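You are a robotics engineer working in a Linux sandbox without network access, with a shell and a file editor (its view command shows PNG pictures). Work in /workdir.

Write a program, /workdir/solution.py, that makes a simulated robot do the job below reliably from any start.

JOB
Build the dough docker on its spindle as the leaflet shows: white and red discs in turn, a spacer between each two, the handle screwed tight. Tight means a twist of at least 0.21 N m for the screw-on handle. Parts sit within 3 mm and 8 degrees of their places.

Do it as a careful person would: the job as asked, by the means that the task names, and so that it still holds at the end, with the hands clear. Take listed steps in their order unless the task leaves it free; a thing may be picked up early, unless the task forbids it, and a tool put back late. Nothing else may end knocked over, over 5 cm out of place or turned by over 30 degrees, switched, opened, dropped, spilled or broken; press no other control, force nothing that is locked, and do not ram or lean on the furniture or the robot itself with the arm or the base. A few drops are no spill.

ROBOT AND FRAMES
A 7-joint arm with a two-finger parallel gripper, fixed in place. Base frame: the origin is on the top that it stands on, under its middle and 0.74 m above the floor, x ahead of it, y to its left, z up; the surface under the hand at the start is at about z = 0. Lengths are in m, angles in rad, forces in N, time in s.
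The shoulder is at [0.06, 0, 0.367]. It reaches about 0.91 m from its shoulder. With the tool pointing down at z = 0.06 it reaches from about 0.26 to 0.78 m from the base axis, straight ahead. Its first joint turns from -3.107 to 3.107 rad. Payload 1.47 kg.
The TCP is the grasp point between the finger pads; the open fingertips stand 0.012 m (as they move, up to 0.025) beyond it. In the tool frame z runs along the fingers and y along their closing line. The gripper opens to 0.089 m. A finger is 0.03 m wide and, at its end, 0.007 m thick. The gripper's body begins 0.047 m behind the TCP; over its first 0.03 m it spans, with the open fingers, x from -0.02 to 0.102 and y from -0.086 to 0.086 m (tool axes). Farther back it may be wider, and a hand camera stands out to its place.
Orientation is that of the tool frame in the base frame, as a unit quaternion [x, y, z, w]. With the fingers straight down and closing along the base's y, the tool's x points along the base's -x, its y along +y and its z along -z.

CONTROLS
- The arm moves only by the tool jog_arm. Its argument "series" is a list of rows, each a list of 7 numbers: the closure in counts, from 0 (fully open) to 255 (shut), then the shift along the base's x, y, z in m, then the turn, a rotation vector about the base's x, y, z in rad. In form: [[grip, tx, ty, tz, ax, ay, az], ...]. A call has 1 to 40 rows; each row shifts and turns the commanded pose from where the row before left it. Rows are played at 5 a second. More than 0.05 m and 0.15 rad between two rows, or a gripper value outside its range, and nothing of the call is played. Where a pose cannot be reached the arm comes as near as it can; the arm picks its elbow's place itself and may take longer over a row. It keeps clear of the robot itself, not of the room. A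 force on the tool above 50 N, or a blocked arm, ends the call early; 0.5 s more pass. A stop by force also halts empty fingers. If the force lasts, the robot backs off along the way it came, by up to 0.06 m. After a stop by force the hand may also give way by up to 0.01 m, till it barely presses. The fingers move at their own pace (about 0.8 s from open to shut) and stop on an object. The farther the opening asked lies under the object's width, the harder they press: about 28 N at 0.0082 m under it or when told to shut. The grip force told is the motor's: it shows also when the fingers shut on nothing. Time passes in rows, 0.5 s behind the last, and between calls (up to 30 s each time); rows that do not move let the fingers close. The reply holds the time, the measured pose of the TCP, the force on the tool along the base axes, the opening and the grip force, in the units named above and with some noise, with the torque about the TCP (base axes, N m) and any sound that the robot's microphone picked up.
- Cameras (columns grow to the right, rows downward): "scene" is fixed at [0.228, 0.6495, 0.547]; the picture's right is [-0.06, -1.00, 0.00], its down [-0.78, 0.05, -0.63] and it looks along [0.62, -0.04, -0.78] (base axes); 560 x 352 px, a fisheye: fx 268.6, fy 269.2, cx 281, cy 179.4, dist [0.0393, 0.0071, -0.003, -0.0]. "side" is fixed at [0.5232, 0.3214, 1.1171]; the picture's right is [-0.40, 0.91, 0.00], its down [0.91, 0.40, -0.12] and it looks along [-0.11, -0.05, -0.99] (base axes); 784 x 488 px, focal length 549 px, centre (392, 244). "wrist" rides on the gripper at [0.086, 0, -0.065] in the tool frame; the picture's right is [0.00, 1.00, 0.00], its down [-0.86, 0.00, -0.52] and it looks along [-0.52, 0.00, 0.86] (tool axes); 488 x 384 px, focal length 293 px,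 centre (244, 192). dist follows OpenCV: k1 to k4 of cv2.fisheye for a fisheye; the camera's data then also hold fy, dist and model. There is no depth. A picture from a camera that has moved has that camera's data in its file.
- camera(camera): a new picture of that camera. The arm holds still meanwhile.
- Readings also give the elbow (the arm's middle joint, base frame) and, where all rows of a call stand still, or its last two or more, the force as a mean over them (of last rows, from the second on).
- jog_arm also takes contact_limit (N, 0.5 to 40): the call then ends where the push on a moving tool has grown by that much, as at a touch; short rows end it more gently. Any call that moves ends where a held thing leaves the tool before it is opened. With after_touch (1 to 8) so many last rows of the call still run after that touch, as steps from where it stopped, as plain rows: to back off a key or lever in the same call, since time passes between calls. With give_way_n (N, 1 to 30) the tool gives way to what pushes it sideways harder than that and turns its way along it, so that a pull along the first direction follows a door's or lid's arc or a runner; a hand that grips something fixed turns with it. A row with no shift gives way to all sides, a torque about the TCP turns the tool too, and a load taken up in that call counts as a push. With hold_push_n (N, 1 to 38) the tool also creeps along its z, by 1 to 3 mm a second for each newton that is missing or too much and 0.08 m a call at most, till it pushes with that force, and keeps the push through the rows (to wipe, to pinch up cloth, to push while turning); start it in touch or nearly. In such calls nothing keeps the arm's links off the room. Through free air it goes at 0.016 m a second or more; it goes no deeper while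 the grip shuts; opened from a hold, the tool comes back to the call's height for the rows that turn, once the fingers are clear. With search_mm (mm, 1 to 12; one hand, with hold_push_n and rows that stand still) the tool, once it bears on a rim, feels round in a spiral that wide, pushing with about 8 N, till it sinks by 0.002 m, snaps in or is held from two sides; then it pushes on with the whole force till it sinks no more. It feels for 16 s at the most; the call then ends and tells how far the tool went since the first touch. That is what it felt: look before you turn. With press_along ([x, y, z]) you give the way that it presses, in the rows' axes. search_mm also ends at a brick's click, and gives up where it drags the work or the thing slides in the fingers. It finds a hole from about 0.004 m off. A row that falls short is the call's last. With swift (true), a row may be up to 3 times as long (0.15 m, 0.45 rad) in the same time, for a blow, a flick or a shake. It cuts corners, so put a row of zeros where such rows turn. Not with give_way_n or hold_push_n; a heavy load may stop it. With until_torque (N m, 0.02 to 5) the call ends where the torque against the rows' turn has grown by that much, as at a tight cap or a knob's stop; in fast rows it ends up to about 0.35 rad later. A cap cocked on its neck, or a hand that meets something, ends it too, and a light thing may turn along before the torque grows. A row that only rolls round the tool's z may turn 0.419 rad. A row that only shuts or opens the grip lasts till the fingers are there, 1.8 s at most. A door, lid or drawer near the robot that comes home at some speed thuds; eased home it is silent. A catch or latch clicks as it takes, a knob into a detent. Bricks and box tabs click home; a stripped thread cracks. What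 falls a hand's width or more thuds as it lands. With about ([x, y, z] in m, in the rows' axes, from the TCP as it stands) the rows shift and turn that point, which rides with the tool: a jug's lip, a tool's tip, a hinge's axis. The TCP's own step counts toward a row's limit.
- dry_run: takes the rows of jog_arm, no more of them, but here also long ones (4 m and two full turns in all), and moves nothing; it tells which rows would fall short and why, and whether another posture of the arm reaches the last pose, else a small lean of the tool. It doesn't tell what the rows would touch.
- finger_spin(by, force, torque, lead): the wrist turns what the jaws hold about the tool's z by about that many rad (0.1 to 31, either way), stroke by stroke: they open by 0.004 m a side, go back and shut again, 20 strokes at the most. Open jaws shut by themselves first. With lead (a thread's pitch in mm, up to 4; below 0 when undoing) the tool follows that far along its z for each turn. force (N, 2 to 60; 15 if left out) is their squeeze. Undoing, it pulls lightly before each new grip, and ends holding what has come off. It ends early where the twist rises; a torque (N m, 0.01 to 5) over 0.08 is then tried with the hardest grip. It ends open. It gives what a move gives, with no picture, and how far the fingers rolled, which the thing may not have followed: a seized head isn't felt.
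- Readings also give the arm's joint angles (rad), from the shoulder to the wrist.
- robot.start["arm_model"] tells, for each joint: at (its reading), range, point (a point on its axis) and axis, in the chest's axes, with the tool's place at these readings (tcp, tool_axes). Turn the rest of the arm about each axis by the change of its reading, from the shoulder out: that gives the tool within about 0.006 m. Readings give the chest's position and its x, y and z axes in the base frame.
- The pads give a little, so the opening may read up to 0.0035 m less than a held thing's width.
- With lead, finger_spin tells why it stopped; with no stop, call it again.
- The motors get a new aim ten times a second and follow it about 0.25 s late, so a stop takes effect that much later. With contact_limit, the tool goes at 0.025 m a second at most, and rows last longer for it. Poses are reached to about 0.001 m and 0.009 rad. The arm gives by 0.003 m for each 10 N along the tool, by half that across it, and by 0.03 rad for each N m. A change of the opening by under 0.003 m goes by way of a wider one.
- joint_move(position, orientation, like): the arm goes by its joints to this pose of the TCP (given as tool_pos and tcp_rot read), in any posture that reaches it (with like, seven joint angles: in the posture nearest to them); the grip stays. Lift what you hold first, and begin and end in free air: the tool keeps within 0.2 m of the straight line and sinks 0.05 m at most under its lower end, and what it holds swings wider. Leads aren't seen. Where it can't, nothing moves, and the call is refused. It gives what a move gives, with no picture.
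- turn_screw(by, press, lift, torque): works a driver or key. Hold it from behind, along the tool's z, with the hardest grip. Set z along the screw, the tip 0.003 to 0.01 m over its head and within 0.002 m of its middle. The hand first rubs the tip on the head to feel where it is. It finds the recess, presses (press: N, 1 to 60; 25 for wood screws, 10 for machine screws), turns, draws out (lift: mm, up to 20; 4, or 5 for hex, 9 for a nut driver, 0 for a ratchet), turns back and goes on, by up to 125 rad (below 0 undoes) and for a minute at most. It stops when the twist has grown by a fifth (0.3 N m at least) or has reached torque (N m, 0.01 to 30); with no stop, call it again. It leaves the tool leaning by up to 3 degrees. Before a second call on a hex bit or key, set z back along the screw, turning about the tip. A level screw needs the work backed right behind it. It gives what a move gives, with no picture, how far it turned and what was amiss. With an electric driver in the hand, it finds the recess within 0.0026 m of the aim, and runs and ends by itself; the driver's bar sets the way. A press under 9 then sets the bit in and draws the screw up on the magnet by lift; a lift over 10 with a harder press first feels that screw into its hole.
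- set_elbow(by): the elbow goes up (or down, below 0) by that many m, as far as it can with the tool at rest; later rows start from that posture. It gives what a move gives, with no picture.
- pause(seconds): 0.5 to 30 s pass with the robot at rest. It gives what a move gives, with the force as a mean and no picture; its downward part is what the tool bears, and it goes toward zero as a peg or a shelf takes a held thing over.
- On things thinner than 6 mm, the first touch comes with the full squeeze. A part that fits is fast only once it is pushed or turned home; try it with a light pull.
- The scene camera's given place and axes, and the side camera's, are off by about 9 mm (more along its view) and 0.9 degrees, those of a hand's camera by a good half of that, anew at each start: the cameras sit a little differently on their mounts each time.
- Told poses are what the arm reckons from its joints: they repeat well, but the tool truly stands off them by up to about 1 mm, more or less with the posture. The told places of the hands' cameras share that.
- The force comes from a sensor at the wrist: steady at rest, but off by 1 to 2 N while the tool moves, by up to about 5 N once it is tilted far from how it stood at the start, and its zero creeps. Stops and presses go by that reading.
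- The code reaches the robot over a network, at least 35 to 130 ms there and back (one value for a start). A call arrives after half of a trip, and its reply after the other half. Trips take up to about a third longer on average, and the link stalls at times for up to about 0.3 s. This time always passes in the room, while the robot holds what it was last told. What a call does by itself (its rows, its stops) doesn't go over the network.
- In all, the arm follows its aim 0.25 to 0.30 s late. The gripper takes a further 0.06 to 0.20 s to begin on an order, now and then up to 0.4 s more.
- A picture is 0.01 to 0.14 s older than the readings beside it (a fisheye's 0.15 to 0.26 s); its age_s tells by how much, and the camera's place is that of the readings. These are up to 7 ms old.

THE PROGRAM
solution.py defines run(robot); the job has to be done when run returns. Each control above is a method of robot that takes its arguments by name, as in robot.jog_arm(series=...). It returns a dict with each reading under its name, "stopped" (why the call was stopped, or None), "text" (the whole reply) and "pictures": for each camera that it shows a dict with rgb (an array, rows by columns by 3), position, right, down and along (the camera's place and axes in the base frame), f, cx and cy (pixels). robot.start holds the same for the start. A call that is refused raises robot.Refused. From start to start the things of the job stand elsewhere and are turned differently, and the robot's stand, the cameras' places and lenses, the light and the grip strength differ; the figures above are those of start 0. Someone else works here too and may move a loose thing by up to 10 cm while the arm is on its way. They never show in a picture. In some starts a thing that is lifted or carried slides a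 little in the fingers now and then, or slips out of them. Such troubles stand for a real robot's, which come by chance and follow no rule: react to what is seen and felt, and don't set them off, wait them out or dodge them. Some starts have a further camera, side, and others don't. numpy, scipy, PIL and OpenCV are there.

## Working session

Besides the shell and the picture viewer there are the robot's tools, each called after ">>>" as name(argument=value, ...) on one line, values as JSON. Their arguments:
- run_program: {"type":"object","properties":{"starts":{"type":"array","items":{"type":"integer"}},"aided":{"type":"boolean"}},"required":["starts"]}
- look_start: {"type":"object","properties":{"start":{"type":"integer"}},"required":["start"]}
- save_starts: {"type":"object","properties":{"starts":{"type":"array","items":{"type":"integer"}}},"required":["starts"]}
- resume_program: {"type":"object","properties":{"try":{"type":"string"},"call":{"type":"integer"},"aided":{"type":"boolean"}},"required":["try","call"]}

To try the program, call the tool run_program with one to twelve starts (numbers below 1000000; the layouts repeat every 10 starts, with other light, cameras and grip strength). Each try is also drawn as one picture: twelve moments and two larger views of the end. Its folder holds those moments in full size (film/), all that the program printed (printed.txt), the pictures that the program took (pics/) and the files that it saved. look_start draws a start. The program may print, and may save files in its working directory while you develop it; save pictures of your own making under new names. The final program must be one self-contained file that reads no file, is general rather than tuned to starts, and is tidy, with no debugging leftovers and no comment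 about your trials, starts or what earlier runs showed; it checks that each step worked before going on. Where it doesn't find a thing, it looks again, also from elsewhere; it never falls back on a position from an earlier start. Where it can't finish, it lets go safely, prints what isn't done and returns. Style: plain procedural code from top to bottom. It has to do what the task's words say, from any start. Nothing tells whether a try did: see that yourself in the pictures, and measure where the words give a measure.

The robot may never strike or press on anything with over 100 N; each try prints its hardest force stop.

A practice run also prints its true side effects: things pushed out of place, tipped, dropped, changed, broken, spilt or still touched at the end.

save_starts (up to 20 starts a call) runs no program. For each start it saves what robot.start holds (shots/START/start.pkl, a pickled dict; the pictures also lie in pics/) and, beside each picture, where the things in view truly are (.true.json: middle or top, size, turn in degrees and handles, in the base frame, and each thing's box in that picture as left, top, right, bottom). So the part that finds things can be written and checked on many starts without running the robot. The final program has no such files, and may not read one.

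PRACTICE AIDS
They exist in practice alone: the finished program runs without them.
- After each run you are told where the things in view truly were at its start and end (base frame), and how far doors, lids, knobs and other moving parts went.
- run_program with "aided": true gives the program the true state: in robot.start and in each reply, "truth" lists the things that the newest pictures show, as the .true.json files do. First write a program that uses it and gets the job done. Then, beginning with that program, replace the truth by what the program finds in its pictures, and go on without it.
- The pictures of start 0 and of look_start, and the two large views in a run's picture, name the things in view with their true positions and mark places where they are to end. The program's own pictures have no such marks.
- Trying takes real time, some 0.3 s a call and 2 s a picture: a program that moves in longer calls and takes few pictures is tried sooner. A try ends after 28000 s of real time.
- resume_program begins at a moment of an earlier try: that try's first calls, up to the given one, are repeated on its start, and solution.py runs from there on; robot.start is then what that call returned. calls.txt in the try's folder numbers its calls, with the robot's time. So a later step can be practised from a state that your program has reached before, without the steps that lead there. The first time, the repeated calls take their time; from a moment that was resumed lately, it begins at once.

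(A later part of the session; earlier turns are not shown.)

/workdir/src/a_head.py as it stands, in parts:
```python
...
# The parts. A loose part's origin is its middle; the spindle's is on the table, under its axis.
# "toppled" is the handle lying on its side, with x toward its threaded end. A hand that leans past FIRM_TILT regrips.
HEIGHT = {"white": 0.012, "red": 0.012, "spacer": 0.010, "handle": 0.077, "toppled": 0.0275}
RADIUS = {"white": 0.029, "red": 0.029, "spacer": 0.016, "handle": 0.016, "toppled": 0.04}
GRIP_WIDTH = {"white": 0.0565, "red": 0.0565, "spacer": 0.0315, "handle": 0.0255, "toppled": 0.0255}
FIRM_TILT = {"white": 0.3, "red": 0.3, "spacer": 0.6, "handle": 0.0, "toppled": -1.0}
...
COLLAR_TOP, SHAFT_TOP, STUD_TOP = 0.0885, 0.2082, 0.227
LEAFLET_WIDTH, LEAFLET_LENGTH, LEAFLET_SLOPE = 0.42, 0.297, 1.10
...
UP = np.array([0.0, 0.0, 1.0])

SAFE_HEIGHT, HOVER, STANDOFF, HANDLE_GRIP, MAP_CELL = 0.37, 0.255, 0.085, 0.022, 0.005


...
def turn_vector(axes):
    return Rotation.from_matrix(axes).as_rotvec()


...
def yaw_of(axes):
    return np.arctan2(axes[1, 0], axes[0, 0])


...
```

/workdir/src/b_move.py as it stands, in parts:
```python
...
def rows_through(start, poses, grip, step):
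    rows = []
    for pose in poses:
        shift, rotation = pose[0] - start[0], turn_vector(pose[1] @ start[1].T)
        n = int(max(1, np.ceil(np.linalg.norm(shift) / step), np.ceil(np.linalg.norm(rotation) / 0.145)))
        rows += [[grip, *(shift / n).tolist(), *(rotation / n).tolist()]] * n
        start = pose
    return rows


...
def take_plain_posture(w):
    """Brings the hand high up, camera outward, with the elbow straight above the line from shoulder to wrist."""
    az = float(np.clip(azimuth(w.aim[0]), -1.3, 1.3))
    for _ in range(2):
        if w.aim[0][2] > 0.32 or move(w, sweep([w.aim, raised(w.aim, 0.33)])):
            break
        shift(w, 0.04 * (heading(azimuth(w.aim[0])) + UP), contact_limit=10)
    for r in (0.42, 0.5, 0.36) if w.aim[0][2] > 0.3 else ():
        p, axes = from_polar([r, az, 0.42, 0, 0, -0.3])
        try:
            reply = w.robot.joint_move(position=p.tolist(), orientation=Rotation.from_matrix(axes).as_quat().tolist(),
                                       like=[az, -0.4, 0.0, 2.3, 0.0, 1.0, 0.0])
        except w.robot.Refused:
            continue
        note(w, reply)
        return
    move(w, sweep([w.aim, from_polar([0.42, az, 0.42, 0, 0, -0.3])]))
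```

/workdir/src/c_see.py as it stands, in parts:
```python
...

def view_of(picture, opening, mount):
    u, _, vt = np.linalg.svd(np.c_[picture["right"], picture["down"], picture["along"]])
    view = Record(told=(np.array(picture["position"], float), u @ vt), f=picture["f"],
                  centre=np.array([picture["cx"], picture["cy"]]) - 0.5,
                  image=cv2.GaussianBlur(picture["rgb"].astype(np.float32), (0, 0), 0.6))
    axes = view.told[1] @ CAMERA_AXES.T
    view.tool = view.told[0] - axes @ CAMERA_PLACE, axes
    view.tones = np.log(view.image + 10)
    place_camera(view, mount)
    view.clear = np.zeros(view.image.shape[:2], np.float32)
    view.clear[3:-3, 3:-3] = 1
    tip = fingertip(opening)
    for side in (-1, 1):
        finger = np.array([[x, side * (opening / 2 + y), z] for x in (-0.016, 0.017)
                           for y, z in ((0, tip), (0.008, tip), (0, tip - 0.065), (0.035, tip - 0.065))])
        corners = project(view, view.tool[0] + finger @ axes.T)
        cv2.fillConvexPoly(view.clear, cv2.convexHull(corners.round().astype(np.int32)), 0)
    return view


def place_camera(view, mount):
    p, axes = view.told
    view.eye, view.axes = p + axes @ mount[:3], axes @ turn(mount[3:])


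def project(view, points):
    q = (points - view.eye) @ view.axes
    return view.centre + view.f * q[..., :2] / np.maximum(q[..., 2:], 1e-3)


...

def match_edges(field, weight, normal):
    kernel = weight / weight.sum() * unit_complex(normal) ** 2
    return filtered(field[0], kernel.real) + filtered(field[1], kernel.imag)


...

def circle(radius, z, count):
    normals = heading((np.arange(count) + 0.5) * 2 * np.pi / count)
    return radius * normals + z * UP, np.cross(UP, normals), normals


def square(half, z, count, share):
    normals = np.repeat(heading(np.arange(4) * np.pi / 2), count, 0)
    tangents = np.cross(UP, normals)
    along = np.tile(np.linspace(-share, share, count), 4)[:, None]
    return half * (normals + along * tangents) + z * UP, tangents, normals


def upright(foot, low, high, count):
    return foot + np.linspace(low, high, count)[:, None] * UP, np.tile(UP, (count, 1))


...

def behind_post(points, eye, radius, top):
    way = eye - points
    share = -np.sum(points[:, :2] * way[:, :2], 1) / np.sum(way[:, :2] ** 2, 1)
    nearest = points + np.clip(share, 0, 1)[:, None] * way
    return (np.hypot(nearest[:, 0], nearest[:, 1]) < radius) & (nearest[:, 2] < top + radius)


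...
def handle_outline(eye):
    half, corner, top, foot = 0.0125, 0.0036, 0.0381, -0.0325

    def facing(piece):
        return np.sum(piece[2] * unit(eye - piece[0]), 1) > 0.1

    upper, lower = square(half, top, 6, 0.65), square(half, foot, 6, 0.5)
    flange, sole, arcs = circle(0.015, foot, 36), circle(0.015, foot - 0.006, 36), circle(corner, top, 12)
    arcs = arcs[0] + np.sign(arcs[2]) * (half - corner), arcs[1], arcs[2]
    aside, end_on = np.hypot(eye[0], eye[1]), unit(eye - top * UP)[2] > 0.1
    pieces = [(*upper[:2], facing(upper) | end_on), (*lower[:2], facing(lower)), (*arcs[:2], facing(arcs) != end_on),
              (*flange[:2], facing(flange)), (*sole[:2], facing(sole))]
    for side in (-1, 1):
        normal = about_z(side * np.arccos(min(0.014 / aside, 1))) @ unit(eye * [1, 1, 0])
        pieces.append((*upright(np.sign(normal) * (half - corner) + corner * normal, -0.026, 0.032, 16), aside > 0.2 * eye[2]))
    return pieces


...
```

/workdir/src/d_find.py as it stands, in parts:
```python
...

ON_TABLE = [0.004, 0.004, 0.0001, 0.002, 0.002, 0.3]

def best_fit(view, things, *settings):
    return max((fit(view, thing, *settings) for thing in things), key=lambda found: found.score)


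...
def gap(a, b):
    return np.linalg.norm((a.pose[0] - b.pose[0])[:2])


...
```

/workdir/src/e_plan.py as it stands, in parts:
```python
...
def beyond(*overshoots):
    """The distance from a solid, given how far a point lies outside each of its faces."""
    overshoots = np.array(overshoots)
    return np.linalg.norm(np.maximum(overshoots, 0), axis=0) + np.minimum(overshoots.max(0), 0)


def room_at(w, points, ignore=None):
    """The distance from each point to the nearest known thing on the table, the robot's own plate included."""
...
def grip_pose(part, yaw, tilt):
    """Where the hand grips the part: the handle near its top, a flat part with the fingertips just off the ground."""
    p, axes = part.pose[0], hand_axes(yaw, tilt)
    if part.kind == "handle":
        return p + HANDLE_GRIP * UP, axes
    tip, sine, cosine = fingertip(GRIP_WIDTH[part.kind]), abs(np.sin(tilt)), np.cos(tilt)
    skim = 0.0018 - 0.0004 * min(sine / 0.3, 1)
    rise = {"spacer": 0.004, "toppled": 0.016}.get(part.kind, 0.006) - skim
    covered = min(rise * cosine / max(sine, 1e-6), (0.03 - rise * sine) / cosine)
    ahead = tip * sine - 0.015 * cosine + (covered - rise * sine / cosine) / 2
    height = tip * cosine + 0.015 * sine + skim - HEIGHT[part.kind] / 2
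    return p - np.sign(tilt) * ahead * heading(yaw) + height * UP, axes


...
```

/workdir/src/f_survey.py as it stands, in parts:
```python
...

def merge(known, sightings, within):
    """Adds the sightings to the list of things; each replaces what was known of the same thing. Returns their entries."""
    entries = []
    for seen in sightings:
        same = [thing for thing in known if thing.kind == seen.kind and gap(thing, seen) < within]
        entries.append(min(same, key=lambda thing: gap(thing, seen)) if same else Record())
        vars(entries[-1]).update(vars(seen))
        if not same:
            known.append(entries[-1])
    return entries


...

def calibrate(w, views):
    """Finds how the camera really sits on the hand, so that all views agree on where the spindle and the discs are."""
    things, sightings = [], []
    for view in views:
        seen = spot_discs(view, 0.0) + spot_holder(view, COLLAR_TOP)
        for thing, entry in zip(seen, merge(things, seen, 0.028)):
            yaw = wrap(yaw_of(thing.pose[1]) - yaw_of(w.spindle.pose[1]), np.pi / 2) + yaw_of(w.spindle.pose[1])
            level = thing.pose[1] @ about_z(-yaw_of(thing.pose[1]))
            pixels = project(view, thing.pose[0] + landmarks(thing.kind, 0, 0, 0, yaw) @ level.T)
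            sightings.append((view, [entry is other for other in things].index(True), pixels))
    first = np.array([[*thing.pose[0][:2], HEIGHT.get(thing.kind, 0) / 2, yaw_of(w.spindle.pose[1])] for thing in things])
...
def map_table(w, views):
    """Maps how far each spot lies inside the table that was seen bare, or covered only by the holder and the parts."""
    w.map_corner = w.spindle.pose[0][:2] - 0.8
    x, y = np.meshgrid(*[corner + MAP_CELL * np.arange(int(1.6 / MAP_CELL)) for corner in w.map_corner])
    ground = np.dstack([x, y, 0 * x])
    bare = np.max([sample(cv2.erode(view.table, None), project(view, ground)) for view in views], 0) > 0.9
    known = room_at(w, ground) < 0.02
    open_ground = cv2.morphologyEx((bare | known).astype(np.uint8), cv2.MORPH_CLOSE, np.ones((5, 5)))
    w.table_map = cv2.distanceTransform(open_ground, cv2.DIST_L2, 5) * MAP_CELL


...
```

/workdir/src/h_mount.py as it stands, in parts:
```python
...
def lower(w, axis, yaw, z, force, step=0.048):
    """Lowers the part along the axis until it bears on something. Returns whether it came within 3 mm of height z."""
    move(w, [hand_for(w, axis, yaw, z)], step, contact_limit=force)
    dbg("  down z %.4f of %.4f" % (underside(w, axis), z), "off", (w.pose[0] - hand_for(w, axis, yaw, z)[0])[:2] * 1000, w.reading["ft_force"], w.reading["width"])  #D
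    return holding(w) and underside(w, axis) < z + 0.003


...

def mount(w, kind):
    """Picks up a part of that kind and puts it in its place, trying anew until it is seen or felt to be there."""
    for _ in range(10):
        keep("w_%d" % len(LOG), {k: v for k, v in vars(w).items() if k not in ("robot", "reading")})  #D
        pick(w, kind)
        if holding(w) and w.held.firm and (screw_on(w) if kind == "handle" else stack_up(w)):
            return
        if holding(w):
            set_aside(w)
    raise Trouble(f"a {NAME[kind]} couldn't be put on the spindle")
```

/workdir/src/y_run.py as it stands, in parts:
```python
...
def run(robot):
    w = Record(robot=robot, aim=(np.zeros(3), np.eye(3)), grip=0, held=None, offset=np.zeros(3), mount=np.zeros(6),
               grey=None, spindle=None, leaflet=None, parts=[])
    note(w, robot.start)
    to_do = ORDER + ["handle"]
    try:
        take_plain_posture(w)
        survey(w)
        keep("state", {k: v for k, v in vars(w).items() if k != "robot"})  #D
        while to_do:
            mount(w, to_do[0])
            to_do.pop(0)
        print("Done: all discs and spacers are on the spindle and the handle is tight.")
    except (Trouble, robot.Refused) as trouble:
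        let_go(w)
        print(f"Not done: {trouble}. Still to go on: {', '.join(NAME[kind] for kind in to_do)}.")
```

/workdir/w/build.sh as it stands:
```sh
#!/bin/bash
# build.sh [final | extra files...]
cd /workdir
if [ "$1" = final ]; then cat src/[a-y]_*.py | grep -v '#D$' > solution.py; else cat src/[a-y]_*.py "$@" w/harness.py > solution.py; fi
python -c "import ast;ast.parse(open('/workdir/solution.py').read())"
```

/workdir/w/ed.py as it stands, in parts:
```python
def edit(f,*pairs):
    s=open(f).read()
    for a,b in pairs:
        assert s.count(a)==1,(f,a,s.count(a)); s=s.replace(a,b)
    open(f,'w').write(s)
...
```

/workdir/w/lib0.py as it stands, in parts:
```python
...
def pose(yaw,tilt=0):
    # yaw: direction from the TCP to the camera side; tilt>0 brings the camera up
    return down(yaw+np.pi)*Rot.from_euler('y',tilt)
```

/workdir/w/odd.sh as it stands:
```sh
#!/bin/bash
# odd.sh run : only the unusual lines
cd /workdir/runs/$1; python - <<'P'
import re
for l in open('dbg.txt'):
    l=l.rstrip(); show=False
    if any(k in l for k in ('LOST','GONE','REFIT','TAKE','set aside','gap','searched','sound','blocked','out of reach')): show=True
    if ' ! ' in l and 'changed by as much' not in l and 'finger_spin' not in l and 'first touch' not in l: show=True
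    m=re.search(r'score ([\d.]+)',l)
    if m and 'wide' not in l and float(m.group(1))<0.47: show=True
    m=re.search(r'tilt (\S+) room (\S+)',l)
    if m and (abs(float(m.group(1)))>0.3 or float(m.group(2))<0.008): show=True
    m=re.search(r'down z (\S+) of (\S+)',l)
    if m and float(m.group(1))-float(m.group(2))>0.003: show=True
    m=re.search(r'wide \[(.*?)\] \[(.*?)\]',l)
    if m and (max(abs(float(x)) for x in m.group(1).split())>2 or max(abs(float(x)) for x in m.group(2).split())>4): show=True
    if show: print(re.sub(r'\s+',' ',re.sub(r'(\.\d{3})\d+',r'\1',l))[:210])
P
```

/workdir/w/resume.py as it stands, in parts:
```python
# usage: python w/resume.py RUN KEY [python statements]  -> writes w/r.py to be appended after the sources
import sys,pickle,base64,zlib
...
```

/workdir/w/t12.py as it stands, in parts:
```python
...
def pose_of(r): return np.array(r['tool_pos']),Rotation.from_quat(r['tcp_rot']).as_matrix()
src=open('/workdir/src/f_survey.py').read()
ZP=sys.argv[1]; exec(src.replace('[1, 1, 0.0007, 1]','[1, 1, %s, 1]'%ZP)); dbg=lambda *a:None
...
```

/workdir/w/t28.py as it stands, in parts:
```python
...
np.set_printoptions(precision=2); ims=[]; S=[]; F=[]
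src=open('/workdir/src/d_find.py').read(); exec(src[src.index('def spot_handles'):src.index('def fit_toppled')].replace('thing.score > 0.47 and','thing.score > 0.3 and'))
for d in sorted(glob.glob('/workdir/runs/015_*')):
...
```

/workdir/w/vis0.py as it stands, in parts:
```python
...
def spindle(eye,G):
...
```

```bash
cd /workdir && grep -n '.\{121,\}' src/*.py | grep -v '#D$' | cut -d: -f1,3- | sed 's/^src\///'
```

```text
c_see.py:        pieces.append((*upright(np.sign(normal) * (half - corner) + corner * normal, -0.026, 0.032, 16), aside > 0.2 * eye[2]))
c_see.py:    shoulder, collar, holder = square(half, SHAFT_TOP, 6, 0.7), circle(0.0149, COLLAR_TOP, 36), square(0.077, 0.0557, 14, 0.9)
d_find.py:    wood = project(view, p + np.array([[x, y, 0.012] for x in np.linspace(-0.034, 0.026, 9) for y in (-0.008, 0.008)]) @ axes.T)
d_find.py:        if stands_out and all(gap(thing, other) > max(RADIUS[thing.kind], RADIUS[other.kind]) + 0.01 for other in parts):
d_find.py:    """Whether the stack or the leaflet stands between the camera and the point, so that what shows there is no loose part."""
d_find.py:    across, up, share = np.linalg.lstsq(np.c_[side - corner, top - corner, point - view.eye], point - corner, rcond=None)[0]
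d_find.py:    return foot + across[:, None] * np.cross(UP, away) + up[:, None] * (np.cos(LEAFLET_SLOPE) * away + np.sin(LEAFLET_SLOPE) * UP)
d_find.py:        contrast = np.clip(inside[..., 0] - outside[..., 0] - 0.1, -0.3, 0.3) * (inside[..., 1] * outside[..., 1] > 0.99)
e_plan.py:    middle = [[-0.042, 0, -0.11, 0.024], [0.094, 0, -0.078, 0.024], [0.066, 0, -0.103, 0.018], [0.038, 0, -0.128, 0.018],
e_plan.py:    distances = [beyond(abs(x) - 0.14, abs(y - 0.042) - 0.177, abs(z - 0.08) - 0.02), beyond(np.hypot(x, y) - 0.112, z - 0.1)]
e_plan.py:                      beyond(np.hypot(u, v) - 0.03, z - w.spindle.stack_top), beyond(np.hypot(u, v) - 0.01, z - STUD_TOP)]
e_plan.py:    rows = [[w.grip, *(b[0] - a[0]).tolist(), *turn_vector(b[1] @ a[1].T).tolist()] for a, b in zip([w.aim] + poses, poses)]
e_plan.py:    """The corners of ways to the goal, the lowest first. A part is carried low for a stretch, so that it can't fall far."""
f_survey.py:    """Looks for the holder, first from where the hand is and then ever farther round. Returns the view that shows it."""
f_survey.py:    """Adds the sightings to the list of things; each replaces what was known of the same thing. Returns their entries."""
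f_survey.py:    first = np.array([[*thing.pose[0][:2], HEIGHT.get(thing.kind, 0) / 2, yaw_of(w.spindle.pose[1])] for thing in things])
f_survey.py:        return np.concatenate(errors + [mount / np.repeat([0.01, 0.02], 3), ((places - first) / [1, 1, 0.0002, 1]).ravel()])
g_pick.py:    costs = np.linalg.norm(spots - w.aim[0] * [1, 1, 0], axis=1) + 15 * np.maximum(RADIUS[w.held.kind] + 0.045 - room, 0)
h_mount.py:    spread = {"handle": [0.0003, 0.0005, 0.003, 0.002, 0.003, 0.01], "spacer": [0.0005, 0.0005, 0.003, 0.002, 0.05, 0.01]}
h_mount.py:    slid = best_fit(view, guesses, spread.get(held.kind, [0.0005, 0.0005, 0.003, 0.05, 0.05, 0.03]), (5, 4, 3, 2, 1.5), frame)
h_mount.py:    """Brings the part just over the spindle, measuring both in one picture. Returns the axis and the part's yaw, or None."""
```

```bash
cd /workdir && cp -r src /tmp/src_bak && cat > w/e8.py <<'E'
exec(open('/workdir/w/ed.py').read())
edit('src/a_head.py',('''# "toppled" is the handle lying on its side, with x toward its threaded end. A hand that leans past FIRM_TILT regrips.
''','''# "toppled" is the handle lying on its side, with x toward its threaded end.
# A part that can only be reached with the hand leaning past FIRM_TILT is put down nearby and gripped anew.
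'''),('''SAFE_HEIGHT, HOVER, STANDOFF, HANDLE_GRIP, MAP_CELL = 0.37, 0.255, 0.085, 0.022, 0.005
''','''SAFE_HEIGHT = 0.37  # of the TCP, above everything on the table
HOVER = 0.255  # of a part's underside while it is measured over the spindle
STANDOFF = 0.085  # from a grip, for the close look
HANDLE_GRIP = 0.022  # above the handle's middle
MAP_CELL = 0.005
'''))
edit('src/b_move.py',('''        shift, rotation = pose[0] - start[0], turn_vector(pose[1] @ start[1].T)
        n = int(max(1, np.ceil(np.linalg.norm(shift) / step), np.ceil(np.linalg.norm(rotation) / 0.145)))
        rows += [[grip, *(shift / n).tolist(), *(rotation / n).tolist()]] * n
''','''        way, rotation = pose[0] - start[0], turn_vector(pose[1] @ start[1].T)
        n = int(max(1, np.ceil(np.linalg.norm(way) / step), np.ceil(np.linalg.norm(rotation) / 0.145)))
        rows += [[grip, *(way / n).tolist(), *(rotation / n).tolist()]] * n
'''))
edit('src/c_see.py',('''        pieces.append((*upright(np.sign(normal) * (half - corner) + corner * normal, -0.026, 0.032, 16), aside > 0.2 * eye[2]))
''','''        flank = np.sign(normal) * (half - corner) + corner * normal
        pieces.append((*upright(flank, -0.026, 0.032, 16), aside > 0.2 * eye[2]))
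'''),('''    shoulder, collar, holder = square(half, SHAFT_TOP, 6, 0.7), circle(0.0149, COLLAR_TOP, 36), square(0.077, 0.0557, 14, 0.9)
    tip = circle(0.003, STUD_TOP, 16)
''','''    tip, shoulder = circle(0.003, STUD_TOP, 16), square(half, SHAFT_TOP, 6, 0.7)
    collar, holder = circle(0.0149, COLLAR_TOP, 36), square(0.077, 0.0557, 14, 0.9)
'''),('upper, lower = square(half, top','crown, base = square(half, top'),
('''[(*upper[:2], facing(upper) | end_on), (*lower[:2], facing(lower)), (*arcs''','''[(*crown[:2], facing(crown) | end_on), (*base[:2], facing(base)), (*arcs'''),
('''def view_of(picture, opening, mount):
''','''def view_of(picture, opening, mount):
    """A wrist picture with its camera and a mask, `clear`, of what the fingers don't cover."""
'''),('''def place_camera(view, mount):
''','''def place_camera(view, mount):
    """Sets the view's camera off its told pose by `mount`: a shift and a turn in the camera's own axes."""
'''),('''def circle(radius, z, count):
''','''# An outline is a list of pieces (points, tangents, visible) in the thing's frame, as seen from `eye` in that frame.

def circle(radius, z, count):
'''),('''def behind_post(points, eye, radius, top):
''','''def behind_post(points, eye, radius, top):
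    """Whether an upright post on the axis stands between the eye and the points."""
'''),('''def match_edges(field, weight, normal):
''','''def match_edges(field, weight, normal):
    """Per grid cell, how well the edges round it run like a pattern given by its weights and normals."""
'''))
edit('src/d_find.py',('''    wood = project(view, p + np.array([[x, y, 0.012] for x in np.linspace(-0.034, 0.026, 9) for y in (-0.008, 0.008)]) @ axes.T)
    steel = project(view, p + np.array([[x, y, 0.015] for x in (0.033, 0.036) for y in (-0.004, 0, 0.004)]) @ axes.T)
''','''    wood = np.array([[x, y, 0.012] for x in np.linspace(-0.034, 0.026, 9) for y in (-0.008, 0.008)])
    steel = np.array([[x, y, 0.015] for x in (0.033, 0.036) for y in (-0.004, 0, 0.004)])
    wood, steel = project(view, p + wood @ axes.T), project(view, p + steel @ axes.T)
'''),('''        if stands_out and all(gap(thing, other) > max(RADIUS[thing.kind], RADIUS[other.kind]) + 0.01 for other in parts):
''','''        alone = all(gap(thing, other) > max(RADIUS[thing.kind], RADIUS[other.kind]) + 0.01 for other in parts)
        if stands_out and alone:
'''),('between the camera and the point, so that what shows there is no loose part.','between the camera and the point, where no loose part can show.'),
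('''    across, up, share = np.linalg.lstsq(np.c_[side - corner, top - corner, point - view.eye], point - corner, rcond=None)[0]
''','''    directions = np.c_[side - corner, top - corner, point - view.eye]
    across, up, share = np.linalg.lstsq(directions, point - corner, rcond=None)[0]
'''),('''    return foot + across[:, None] * np.cross(UP, away) + up[:, None] * (np.cos(LEAFLET_SLOPE) * away + np.sin(LEAFLET_SLOPE) * UP)
''','''    slope = np.cos(LEAFLET_SLOPE) * away + np.sin(LEAFLET_SLOPE) * UP
    return foot + across[:, None] * np.cross(UP, away) + up[:, None] * slope
'''),('''        contrast = np.clip(inside[..., 0] - outside[..., 0] - 0.1, -0.3, 0.3) * (inside[..., 1] * outside[..., 1] > 0.99)
''','''        shown = inside[..., 1] * outside[..., 1] > 0.99
        contrast = shown * np.clip(inside[..., 0] - outside[..., 0] - 0.1, -0.3, 0.3)
'''),('ON_TABLE = [0.004, 0.004, 0.0001, 0.002, 0.002, 0.3]','ON_TABLE = [0.004, 0.004, 0.0001, 0.002, 0.002, 0.3]  # how unsure a resting part is: shifts, then turns'))
edit('src/e_plan.py',('''[0.066, 0, -0.103, 0.018], [0.038, 0, -0.128, 0.018],
              [0, 0, -0.15''','''[0.066, 0, -0.103, 0.018],
              [0.038, 0, -0.128, 0.018], [0, 0, -0.15'''),
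(''' - 0.02), beyond(np.hypot(x, y) - 0.112, z - 0.1)]''',''' - 0.02),
                 beyond(np.hypot(x, y) - 0.112, z - 0.1)]'''),
('''z - w.spindle.stack_top), beyond(np.hypot(u, v) - 0.01''','''z - w.spindle.stack_top),
                      beyond(np.hypot(u, v) - 0.01'''),
('''@ a[1].T).tolist()] for a, b in''','''@ a[1].T).tolist()]
            for a, b in'''),
('A part is carried low for a stretch, so that it can\'t fall far.','A part is carried low where it can be.'),
('''    rise = {"spacer": 0.004, "toppled": 0.016}.get(part.kind, 0.006) - skim
    covered = min(rise * cosine / max(sine, 1e-6), (0.03 - rise * sine) / cosine)
    ahead = tip * sine - 0.015 * cosine + (covered - rise * sine / cosine) / 2
''','''    level = {"spacer": 0.004, "toppled": 0.016}.get(part.kind, 0.006) - skim
    covered = min(level * cosine / max(sine, 1e-6), (0.03 - level * sine) / cosine)
    ahead = tip * sine - 0.015 * cosine + (covered - level * sine / cosine) / 2
'''))
edit('src/f_survey.py',('Looks for the holder, first from where the hand is and then ever farther round. Returns the view that shows it.','Looks for the holder, from where the hand is and then ever farther round. Returns the view that shows it.'),
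('''def merge(known, sightings, within):
    """Adds the sightings to the list of things; each replaces what was known of the same thing. Returns their entries."""''','''def merge(things, sightings, within):
    """Adds the sightings to the list; each replaces what was known of the same thing. Returns their entries."""'''),
('for thing in known if','for thing in things if'),('known.append(','things.append('),
('''    first = np.array([[*thing.pose[0][:2], HEIGHT.get(thing.kind, 0) / 2, yaw_of(w.spindle.pose[1])] for thing in things])
''','''    first = np.array([[*thing.pose[0][:2], HEIGHT.get(thing.kind, 0) / 2, yaw_of(w.spindle.pose[1])]
                      for thing in things])
'''),('''        return np.concatenate(errors + [mount / np.repeat([0.01, 0.02], 3), ((places - first) / [1, 1, 0.0002, 1]).ravel()])
''','''        priors = [mount / np.repeat([0.01, 0.02], 3), ((places - first) / [1, 1, 0.0002, 1]).ravel()]
        return np.concatenate(errors + priors)
'''),('known = room_at(w, ground) < 0.02','covered = room_at(w, ground) < 0.02'),('(bare | known)','(bare | covered)'),
('''    calibrate(w, views)
    calibrate(w, views)
''','''    for _ in range(2):
        calibrate(w, views)
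'''))
edit('src/g_pick.py',('''    costs = np.linalg.norm(spots - w.aim[0] * [1, 1, 0], axis=1) + 15 * np.maximum(RADIUS[w.held.kind] + 0.045 - room, 0)
''','''    cramped = np.maximum(RADIUS[w.held.kind] + 0.045 - room, 0)
    costs = np.linalg.norm(spots - w.aim[0] * [1, 1, 0], axis=1) + 15 * cramped
'''))
edit('src/h_mount.py',('''    spread = {"handle": [0.0003, 0.0005, 0.003, 0.002, 0.003, 0.01], "spacer": [0.0005, 0.0005, 0.003, 0.002, 0.05, 0.01]}
    slid = best_fit(view, guesses, spread.get(held.kind, [0.0005, 0.0005, 0.003, 0.05, 0.05, 0.03]), (5, 4, 3, 2, 1.5), frame)
''','''    spread = {"handle": [0.0003, 0.0005, 0.003, 0.002, 0.003, 0.01],
              "spacer": [0.0005, 0.0005, 0.003, 0.002, 0.05, 0.01],
              "white": [0.0005, 0.0005, 0.003, 0.05, 0.05, 0.03],
              "red": [0.0005, 0.0005, 0.003, 0.05, 0.05, 0.03]}[held.kind]
    slid = best_fit(view, guesses, spread, (5, 4, 3, 2, 1.5), frame)
'''),('Brings the part just over the spindle, measuring both in one picture. Returns the axis and the part\'s yaw, or None.','Brings the part just over the spindle, measuring both in one picture. Returns the axis and a yaw, or None.'),
('def mount(w, kind)','def add_part(w, kind)'))
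edit('src/y_run.py',('mount(w, to_do[0])','add_part(w, to_do[0])'))
edit('w/resume.py',('mount(w, to_do[0])','add_part(w, to_do[0])'))
E
python w/e8.py; w/build.sh final; python w/lint.py; grep -n "#D\|dbg\|keep(\|LOG" solution.py; grep -n -B1 -A1 '^# -----' solution.py | grep -v '^--$' | awk -F'[-:]' '{printf "%s ", $1} END{print ""}'; python - <<'E'
import re
s=open('/workdir/solution.py').read(); print([ (s[:m.start()].count('\n')+1, len(m.group())) for m in re.finditer(r'\n{4,}',s)], [s[:m.start()].count('\n')+1 for m in re.finditer(r'[^\n]\n{1,2}# -----',s)])
E
```

```text
1416 lines; over 120: 0 max 120
50 51 52 129 130 131 225 226 227 315 316 317 423 424 425 480 481 482 693 694 695 783 784 785 817 818 819 890 891 892 1022 1023 1024 1163 1164 1165 1387 1388 1389 
[] []
```

```bash
cd /workdir && w/build.sh
```

```text
(no output)
```

>>> run_program(starts=[31,42,54,67,79,80,95,106], aided=true)

```text
start 31: the program ran to its end; ended at 623 s after 258 calls; force stops 0; side effects: none; picture: runs/018_start31/film.png
truly, at the start (base frame, m): pin disc middle [0.36, -0.349, 0.006], turned 155.0 degrees; spacer ring middle [0.186, -0.24, 0.005], turned 168.0 degrees; pin disc middle [0.331, -0.494, 0.006], turned 137.0 degrees; spacer ring middle [0.159, -0.149, 0.005], turned 114.0 degrees; pin disc middle [0.28, -0.604, 0.006], turned 152.0 degrees; spacer ring middle [0.245, -0.159, 0.005], turned 106.0 degrees; pin disc middle [0.484, -0.479, 0.006], turned -148.0 degrees; spacer ring middle [0.085, -0.335, 0.005], turned 153.0 degrees; pin disc middle [0.374, -0.576, 0.006], turned -120.0 degrees; spacer ring middle [0.0, -0.267, 0.005], turned 160.0 degrees; pin disc middle [0.389, -0.733, 0.006], turned -81.0 degrees; screw-on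 handle middle [-0.002, -0.363, 0.039], turned 168.0 degrees; docker spindle middle [0.212, -0.396, 0.12], turned 135.0 degrees; granite holder middle [0.212, -0.396, 0.028], turned 135.0 degrees
truly, at the end (base frame, m): pin disc middle [0.212, -0.396, 0.183], turned -137.0 degrees; spacer ring middle [0.212, -0.396, 0.106], turned -172.0 degrees; pin disc middle [0.212, -0.396, 0.161], turned 133.0 degrees; spacer ring middle [0.212, -0.396, 0.194], turned 133.0 degrees; pin disc middle [0.212, -0.396, 0.095], turned 134.0 degrees; spacer ring middle [0.212, -0.396, 0.172], turned 151.0 degrees; pin disc middle [0.212, -0.396, 0.117], turned -136.0 degrees; spacer ring middle [0.212, -0.396, 0.15], turned -69.0 degrees; pin disc middle [0.212, -0.396, 0.139], turned -136.0 degrees; spacer ring middle [0.212, -0.396, 0.128], turned -130.0 degrees; pin disc middle [0.212, -0.396, 0.205], turned -47.0 degrees; screw-on handle middle [0.212, -0.396, 0.249], turned 157.0 degrees; docker spindle middle [0.212, -0.396, 0.12], turned 134.0 degrees; granite holder middle [0.212, -0.396, 0.028], turned 135.0 degrees; leaflet middle [-0.067, -0.54, 0.133], turned 137.0 degrees
Done: all discs and spacers are on the spindle and the handle is tight.
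calls 258 real s 1442 clock 622.6

start 42: the program ran to its end; ended at 570 s after 244 calls; force stops 0; side effects: none; picture: runs/018_start42/film.png
truly, at the start (base frame, m): pin disc middle [0.4, -0.381, 0.006], turned 150.0 degrees; spacer ring middle [0.286, -0.304, 0.005], turned 148.0 degrees; pin disc middle [0.281, -0.544, 0.006], turned 153.0 degrees; spacer ring middle [0.175, -0.179, 0.005], turned 113.0 degrees; pin disc middle [0.326, -0.627, 0.006], turned 161.0 degrees; spacer ring middle [-0.028, -0.238, 0.005], turned 140.0 degrees; pin disc middle [0.353, -0.479, 0.006], turned 171.0 degrees; spacer ring middle [0.164, -0.257, 0.005], turned 112.0 degrees; pin disc middle [0.521, -0.514, 0.006], turned -172.0 degrees; spacer ring middle [0.011, -0.322, 0.005], turned 167.0 degrees; pin disc middle [0.338, -0.757, 0.006], turned -98.0 degrees; screw-on handle middle [-0.085, -0.31, 0.039], turned 103.0 degrees; docker spindle middle [0.212, -0.396, 0.12], turned 135.0 degrees; granite holder middle [0.212, -0.396, 0.028], turned 135.0 degrees
truly, at the end (base frame, m): pin disc middle [0.212, -0.396, 0.139], turned 134.0 degrees; pin disc middle [0.212, -0.396, 0.117], turned 133.0 degrees; spacer ring middle [0.212, -0.396, 0.194], turned 132.0 degrees; pin disc middle [0.212, -0.396, 0.095], turned 133.0 degrees; spacer ring middle [0.213, -0.396, 0.15], turned -178.0 degrees; pin disc middle [0.211, -0.396, 0.161], turned 133.0 degrees; spacer ring middle [0.211, -0.396, 0.128], turned 88.0 degrees; pin disc middle [0.212, -0.396, 0.183], turned 133.0 degrees; spacer ring middle [0.212, -0.396, 0.106], turned -167.0 degrees; pin disc middle [0.212, -0.396, 0.205], turned -137.0 degrees; screw-on handle middle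 [0.212, -0.396, 0.249], turned 94.0 degrees; docker spindle middle [0.212, -0.396, 0.12], turned 133.0 degrees; granite holder middle [0.212, -0.396, 0.028], turned 135.0 degrees; leaflet middle [-0.02, -0.606, 0.133], turned 126.0 degrees
Done: all discs and spacers are on the spindle and the handle is tight.
calls 244 real s 1414 clock 569.5

start 54: the program ran to its end; ended at 602 s after 251 calls; force stops 0; side effects: none; picture: runs/018_start54/film.png
truly, at the start (base frame, m): pin disc middle [0.377, 0.367, 0.006], turned 128.0 degrees; spacer ring middle [0.37, 0.479, 0.005], turned 94.0 degrees; pin disc middle [0.24, 0.283, 0.006], turned 128.0 degrees; spacer ring middle [0.265, 0.585, 0.005], turned 102.0 degrees; pin disc middle [0.185, 0.179, 0.006], turned 124.0 degrees; spacer ring middle [0.253, 0.671, 0.005], turned 73.0 degrees; pin disc middle [0.372, 0.178, 0.006], turned -175.0 degrees; spacer ring middle [0.161, 0.554, 0.005], turned 130.0 degrees; pin disc middle [0.287, 0.087, 0.006], turned -163.0 degrees; spacer ring middle [0.182, 0.645, 0.005], turned 114.0 degrees; pin disc middle [0.178, 0.053, 0.006], turned -146.0 degrees; screw-on handle middle [0.07, 0.689, 0.039], turned 80.0 degrees; leaflet middle [-0.051, 0.443, 0.133], turned 81.0 degrees; docker spindle middle [0.22, 0.42, 0.12], turned 90.0 degrees; granite holder middle [0.22, 0.42, 0.028], turned 90.0 degrees; corn starch tin middle [-0.12, 0.82, 0.064], turned 80.0 degrees
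truly, at the end (base frame, m): pin disc middle [0.219, 0.42, 0.095], turned 180.0 degrees; spacer ring middle [0.22, 0.42, 0.106], turned 104.0 degrees; pin disc middle [0.22, 0.42, 0.117], turned -177.0 degrees; spacer ring middle [0.219, 0.42, 0.15], turned 169.0 degrees; pin disc middle [0.219, 0.42, 0.183], turned 179.0 degrees; spacer ring middle [0.219, 0.42, 0.194], turned 72.0 degrees; pin disc middle [0.22, 0.42, 0.161], turned 180.0 degrees; spacer ring middle [0.22, 0.42, 0.128], turned 102.0 degrees; pin disc middle [0.22, 0.42, 0.139], turned -93.0 degrees; spacer ring middle [0.22, 0.42, 0.172], turned 136.0 degrees; pin disc middle [0.22, 0.42, 0.205], turned -91.0 degrees; screw-on handle middle [0.22, 0.42, 0.249], turned 27.0 degrees; docker spindle middle [0.22, 0.42, 0.12], turned 90.0 degrees; granite holder middle [0.22, 0.42, 0.028], turned 90.0 degrees; leaflet middle [-0.051, 0.443, 0.133], turned 81.0 degrees
Done: all discs and spacers are on the spindle and the handle is tight.
calls 251 real s 1453 clock 601.4

start 67: the program ran to its end; ended at 601 s after 257 calls; force stops 0; side effects: none; picture: runs/018_start67/film.png
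truly, at the start (base frame, m): pin disc middle [0.551, -0.265, 0.006], turned 150.0 degrees; spacer ring middle [0.478, -0.114, 0.005], turned 139.0 degrees; pin disc middle [0.411, -0.383, 0.006], turned 159.0 degrees; spacer ring middle [0.361, -0.069, 0.005], turned 100.0 degrees; pin disc middle [0.46, -0.493, 0.006], turned 169.0 degrees; spacer ring middle [0.244, 0.017, 0.005], turned 118.0 degrees; pin disc middle [0.583, -0.373, 0.006], turned 175.0 degrees; spacer ring middle [0.301, -0.134, 0.005], turned 102.0 degrees; pin disc middle [0.675, -0.466, 0.006], turned -150.0 degrees; spacer ring middle [0.262, -0.06, 0.005], turned 151.0 degrees; pin disc middle [0.488, -0.594, 0.006], turned -139.0 degrees; screw-on handle middle [0.162, -0.193, 0.039], turned 140.0 degrees; docker spindle middle [0.353, -0.255, 0.12], turned 135.0 degrees; granite holder middle [0.353, -0.255, 0.028], turned 135.0 degrees; leaflet middle [0.108, -0.414, 0.133], turned 120.0 degrees
truly, at the end (base frame, m): pin disc middle [0.353, -0.255, 0.139], turned 133.0 degrees; spacer ring middle [0.353, -0.255, 0.15], turned 177.0 degrees; pin disc middle [0.353, -0.255, 0.161], turned -47.0 degrees; spacer ring middle [0.353, -0.255, 0.106], turned 64.0 degrees; pin disc middle [0.354, -0.255, 0.095], turned 133.0 degrees; spacer ring middle [0.353, -0.255, 0.194], turned -152.0 degrees; pin disc middle [0.353, -0.255, 0.117], turned -47.0 degrees; spacer ring middle [0.353, -0.254, 0.128], turned 107.0 degrees; pin disc middle [0.353, -0.255, 0.183], turned -137.0 degrees; spacer ring middle [0.353, -0.255, 0.172], turned 101.0 degrees; pin disc middle [0.353, -0.255, 0.205], turned -137.0 degrees; screw-on handle middle [0.353, -0.255, 0.249], turned 66.0 degrees; docker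 spindle middle [0.353, -0.255, 0.12], turned 133.0 degrees; granite holder middle [0.353, -0.255, 0.028], turned 135.0 degrees; leaflet middle [0.108, -0.414, 0.133], turned 120.0 degrees
Done: all discs and spacers are on the spindle and the handle is tight.
calls 257 real s 1578 clock 601.3

start 79: the program ran to its end; ended at 602 s after 261 calls; force stops 0; side effects: none; picture: runs/018_start79/film.png
truly, at the start (base frame, m): pin disc middle [0.288, 0.27, 0.006], turned 97.0 degrees; spacer ring middle [0.4, 0.495, 0.005], turned 56.0 degrees; pin disc middle [0.123, 0.27, 0.006], turned 114.0 degrees; spacer ring middle [0.348, 0.625, 0.005], turned 94.0 degrees; pin disc middle [0.175, 0.175, 0.006], turned 136.0 degrees; spacer ring middle [0.345, 0.723, 0.005], turned 101.0 degrees; pin disc middle [0.387, 0.188, 0.006], turned -168.0 degrees; spacer ring middle [0.098, 0.436, 0.005], turned 87.0 degrees; pin disc middle [0.271, 0.113, 0.006], turned 153.0 degrees; spacer ring middle [0.219, 0.586, 0.005], turned 96.0 degrees; pin disc middle [0.155, 0.084, 0.006], turned -177.0 degrees; screw-on handle middle [0.18, 0.709, 0.039], turned 117.0 degrees
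truly, at the end (base frame, m): pin disc middle [0.22, 0.42, 0.095], turned 90.0 degrees; spacer ring middle [0.219, 0.42, 0.15], turned 100.0 degrees; pin disc middle [0.22, 0.42, 0.161], turned 179.0 degrees; spacer ring middle [0.219, 0.42, 0.106], turned 133.0 degrees; pin disc middle [0.22, 0.42, 0.183], turned 180.0 degrees; spacer ring middle [0.22, 0.42, 0.194], turned 123.0 degrees; pin disc middle [0.219, 0.42, 0.117], turned 180.0 degrees; spacer ring middle [0.22, 0.42, 0.172], turned 176.0 degrees; pin disc middle [0.22, 0.42, 0.139], turned 179.0 degrees; spacer ring middle [0.219, 0.42, 0.128], turned 136.0 degrees; pin disc middle [0.22, 0.42, 0.205], turned -91.0 degrees; screw-on handle middle [0.22, 0.42, 0.249], turned 32.0 degrees; docker spindle middle [0.22, 0.42, 0.12], turned 90.0 degrees; granite holder middle [0.22, 0.42, 0.028], turned 90.0 degrees; leaflet middle [-0.052, 0.471, 0.133], turned 89.0 degrees
Done: all discs and spacers are on the spindle and the handle is tight.
calls 261 real s 1454 clock 601.7

start 80: the program ran to its end; ended at 605 s after 268 calls; force stops 0; side effects: none; picture: runs/018_start80/film.png
truly, at the start (base frame, m): pin disc middle [0.312, 0.36, 0.006], turned -101.0 degrees; spacer ring middle [0.213, 0.181, 0.005], turned -119.0 degrees; pin disc middle [0.506, 0.317, 0.006], turned -117.0 degrees; spacer ring middle [0.165, 0.123, 0.005], turned -118.0 degrees; pin disc middle [0.621, 0.335, 0.006], turned -93.0 degrees; spacer ring middle [0.262, 0.125, 0.005], turned -102.0 degrees; pin disc middle [0.484, 0.432, 0.006], turned -72.0 degrees; spacer ring middle [0.318, 0.09, 0.005], turned -153.0 degrees; pin disc middle [0.567, 0.526, 0.006], turned -49.0 degrees;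 spacer ring middle [0.37, -0.019, 0.005], turned -158.0 degrees; pin disc middle [0.7, 0.42, 0.006], turned -9.0 degrees; screw-on handle middle [0.274, -0.107, 0.039], turned -102.0 degrees; corn starch tin middle [0.354, -0.311, 0.064], turned -145.0 degrees; leaflet middle [0.657, 0.131, 0.133], turned -132.0 degrees; docker spindle middle [0.396, 0.212, 0.12], turned -135.0 degrees
truly, at the end (base frame, m): pin disc middle [0.396, 0.212, 0.139], turned 133.0 degrees; spacer ring middle [0.396, 0.212, 0.15], turned -117.0 degrees; pin disc middle [0.396, 0.212, 0.205], turned -137.0 degrees; spacer ring middle [0.396, 0.211, 0.194], turned -30.0 degrees; pin disc middle [0.396, 0.212, 0.095], turned -136.0 degrees; spacer ring middle [0.396, 0.212, 0.172], turned -83.0 degrees; pin disc middle [0.396, 0.212, 0.117], turned -137.0 degrees; spacer ring middle [0.396, 0.212, 0.106], turned -127.0 degrees; pin disc middle [0.396, 0.212, 0.183], turned -47.0 degrees; spacer ring middle [0.396, 0.212, 0.128], turned -91.0 degrees; pin disc middle [0.396, 0.212, 0.161], turned 43.0 degrees; screw-on handle middle [0.396, 0.212, 0.249], turned -115.0 degrees; docker spindle middle [0.396, 0.212, 0.12], turned -137.0 degrees; granite holder middle [0.396, 0.212, 0.028], turned -135.0 degrees; leaflet middle [0.657, 0.131, 0.133], turned -132.0 degrees
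Done: all discs and spacers are on the spindle and the handle is tight.
calls 268 real s 1545 clock 604.9

start 95: the program ran to its end; ended at 624 s after 252 calls; force stops 0; side effects: none; picture: runs/018_start95/film.png
truly, at the start (base frame, m): pin disc middle [0.346, 0.296, 0.006], turned 83.0 degrees; spacer ring middle [0.279, 0.561, 0.005], turned 72.0 degrees; pin disc middle [0.215, 0.277, 0.006], turned 80.0 degrees; spacer ring middle [0.385, 0.595, 0.005], turned 105.0 degrees; pin disc middle [0.163, 0.176, 0.006], turned 130.0 degrees; spacer ring middle [0.316, 0.642, 0.005], turned 112.0 degrees; pin disc middle [0.321, 0.171, 0.006], turned 137.0 degrees; spacer ring middle [0.192, 0.577, 0.005], turned 85.0 degrees; pin disc middle [0.285, 0.043, 0.006], turned 169.0 degrees; spacer ring middle [0.231, 0.665, 0.005], turned 107.0 degrees; pin disc middle [0.164, 0.083, 0.006], turned -180.0 degrees; screw-on handle middle [0.285, 0.757, 0.039], turned 90.0 degrees; leaflet middle [-0.053, 0.429, 0.133], turned 104.0 degrees; docker spindle middle [0.22, 0.42, 0.12], turned 90.0 degrees; granite holder middle [0.22, 0.42, 0.028], turned 90.0 degrees
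truly, at the end (base frame, m): pin disc middle [0.22, 0.42, 0.095], turned -91.0 degrees; spacer ring middle [0.22, 0.42, 0.128], turned 140.0 degrees; pin disc middle [0.22, 0.42, 0.117], turned 87.0 degrees; spacer ring middle [0.22, 0.42, 0.194], turned 125.0 degrees; pin disc middle [0.219, 0.42, 0.183], turned 89.0 degrees; spacer ring middle [0.22, 0.42, 0.15], turned -180.0 degrees; pin disc middle [0.22, 0.42, 0.161], turned 179.0 degrees; spacer ring middle [0.22, 0.421, 0.106], turned -46.0 degrees; pin disc middle [0.22, 0.42, 0.139], turned -91.0 degrees; spacer ring middle [0.219, 0.42, 0.172], turned 127.0 degrees; pin disc middle [0.219, 0.42, 0.205], turned -91.0 degrees; screw-on handle middle [0.22, 0.42, 0.249], turned 121.0 degrees; docker spindle middle [0.22, 0.42, 0.12], turned 89.0 degrees; granite holder middle [0.22, 0.42, 0.028], turned 90.0 degrees; leaflet middle [-0.053, 0.429, 0.133], turned 104.0 degrees
Done: all discs and spacers are on the spindle and the handle is tight.
calls 252 real s 1428 clock 624.1

start 106: the program ran to its end; ended at 671 s after 282 calls; force stops 0; side effects: none; picture: runs/018_start106/film.png
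truly, at the start (base frame, m): pin disc middle [0.531, 0.01, 0.006], turned -154.0 degrees; spacer ring middle [0.415, 0.021, 0.005], turned 156.0 degrees; pin disc middle [0.586, -0.099, 0.006], turned 173.0 degrees; spacer ring middle [0.291, -0.101, 0.005], turned -180.0 degrees; pin disc middle [0.639, -0.195, 0.006], turned -116.0 degrees; spacer ring middle [0.194, 0.05, 0.005], turned -155.0 degrees; pin disc middle [0.636, 0.016, 0.006], turned -117.0 degrees; spacer ring middle [0.299, -0.188, 0.005], turned -169.0 degrees; pin disc middle [0.736, -0.018, 0.006], turned -81.0 degrees; spacer ring middle [0.218, -0.141, 0.005], turned -173.0 degrees; pin disc middle [0.778, -0.27, 0.006], turned -45.0 degrees; screw-on handle middle [0.127, -0.273, 0.039], turned 179.0 degrees; docker spindle middle [0.43, -0.13, 0.12], turned -180.0 degrees; granite holder middle [0.43, -0.13, 0.028], turned -180.0 degrees
truly, at the end (base frame, m): pin disc middle [0.43, -0.13, 0.139], turned 179.0 degrees; spacer ring middle [0.43, -0.13, 0.15], turned 64.0 degrees; pin disc middle [0.43, -0.13, 0.161], turned 179.0 degrees; spacer ring middle [0.43, -0.13, 0.128], turned -155.0 degrees; pin disc middle [0.43, -0.13, 0.183], turned -1.0 degrees; spacer ring middle [0.43, -0.13, 0.194], turned -147.0 degrees; pin disc middle [0.43, -0.13, 0.117], turned -91.0 degrees; spacer ring middle [0.43, -0.13, 0.106], turned -166.0 degrees; pin disc middle [0.43, -0.13, 0.095], turned -92.0 degrees; spacer ring middle [0.429, -0.13, 0.172], turned -131.0 degrees; pin disc middle [0.43, -0.13, 0.205], turned -91.0 degrees; screw-on handle middle [0.43, -0.13, 0.249], turned -133.0 degrees; docker spindle middle [0.43, -0.13, 0.12], turned 179.0 degrees; granite holder middle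 [0.43, -0.13, 0.028], turned -180.0 degrees; leaflet middle [0.5, -0.376, 0.133], turned 178.0 degrees
Done: all discs and spacers are on the spindle and the handle is tight.
calls 282 real s 1716 clock 671.2
```

```bash
cd /workdir; for s in 31 42 54 67 79 80 95 106; do echo "== $s"; w/odd.sh 018_start$s | grep -v "set aside\|gap 0.000\|of 0.210 off" | cut -c1-135; done; grep -h "of 0.2105 off" runs/018_*/dbg.txt | awk '{printf "%s ", $4}'
```

```text
== 31
[47] down z 0.207 of 0.200 off [ 0.452 -0.304] [0.2, 0.3, 0.5] 0.031
[50] down z 0.207 of 0.200 off [0.286 0.280] [0.2, 0.1, 0.4] 0.031
[207] pick red [ 0.388 -0.732 0.006 ] twist -0.01 tilt 0.55 room 0.017 cost 0.85
== 42
[62] REFIT 0.09
[62] GONE
[193] pick red [ 0.340 -0.757 0.006 ] twist -0.22 tilt 0.55 room 0.011 cost 0.95
== 54
[65] REFIT 0.06
[65] GONE
[198] pick red [0.177 0.052 0.006 ] twist -0.09 tilt -0.45 room 0.017 cost 0.75
[238] held [-0.974 -0.325 0.001] [0. 0. 0.1] score 0.44 share 0.58
== 67
[153] pick white [ 0.676 -0.467 0.006 ] twist 0.13 tilt 0.36 room 0.040 cost 0.66
[176] down z 0.206 of 0.200 off [ 0.051 -0.785] [-0.5, 0.4, 0.0] 0.056
[179] down z 0.206 of 0.200 off [ 0.381 -0.192] [-0.6, 0.4, 0.3] 0.056
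== 79
[179] pick spacer [0.345 0.724 0.005 ] twist -0.00 tilt 0.36 room 0.019 cost 0.36
[197] pick red [0.154 0.084 0.006 ] twist -0.92 tilt -0.55 room 0.006 cost 1.12
[248] held [ 0.188 -0.230 0.018] [ 0. -0. 0.1] score 0.43 share 0.59
[261] gap -0.000
== 80
[28] held [-0.465 -0.338 -0.026] [-0. 0. 1.] score 0.33 share 0.95
[28] wide [ 0.074 -0.053 -1.141] [-4.9 -1. 0.1] score 0.69 share 0.96
[59] ! jog_arm [0.465, 0.355, 0.108] 0.0 [0.6, -0.5, -0.1] ['stopped in row 8: the held thing left the tool; the commanded pose is now 
[60] LOST red [0.465 0.356 0.108]
[106] REFIT 0.10
[106] GONE
[115] held [-0.427 -0.135 -0.030] [-0. 0. 0.] score 0.30 share 0.95
[147] ! jog_arm [0.505, 0.316, 0.108] 0.0 [0.0, 0.3, -0.1] ['stopped in row 7: the held thing left the tool; the commanded pose is now 
[148] LOST red [0.505 0.315 0.108]
[199] pick spacer [0.164 0.121 0.005 ] twist -0.80 tilt -0.36 room 0.012 cost 0.44
[255] wide [-0.061 -0.209 2.28 ] [-0. -0.1 -0.1] score 0.69 share 0.52
== 95
[186] pick red [0.164 0.082 0.006 ] twist -0.40 tilt -0.45 room 0.008 cost 0.94
[218] pick handle [0.285 0.755 0.038] twist 0.30 tilt 0.45 room 0.038 cost 0.76
[239] held [-0.252 -0.127 0.004] [ 0. -0. 0.] score 0.42 share 0.51
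== 106
[49] REFIT 0.08
[49] GONE
[179] down z 0.206 of 0.200 off [ 0.681 -0.305] [-0.7, -0.1, 0.7] 0.031
[182] down z 0.206 of 0.200 off [-0.116 -0.163] [-0.5, 0.0, 0.6] 0.031
[201] down z 0.205 of 0.200 off [0.161 0.588] [-0.1, 0.3, -0.2] 0.056
[209] pick spacer [0.192 0.050 0.005 ] twist -0.79 tilt -0.45 room 0.029 cost 0.47
[247] held [ 0.802 -0.037 0.071] [-0. -0. -0.1] score 0.45 share 0.97
[247] wide [-0.906 0.079 2.010] [-0.1 0.2 -0.1] score 0.69 share 0.97
[250] down z 0.205 of 0.200 off [0.640 0.533] [-0.2, 0.2, 0.3] 0.056
[253] down z 0.205 of 0.200 off [-0.262 -0.602] [-0.2, 0.6, 0.0] 0.056
[282] gap -0.000
0.2182 0.2183 0.2186 0.2187 0.2182 0.2184 0.2175 0.2188 
```

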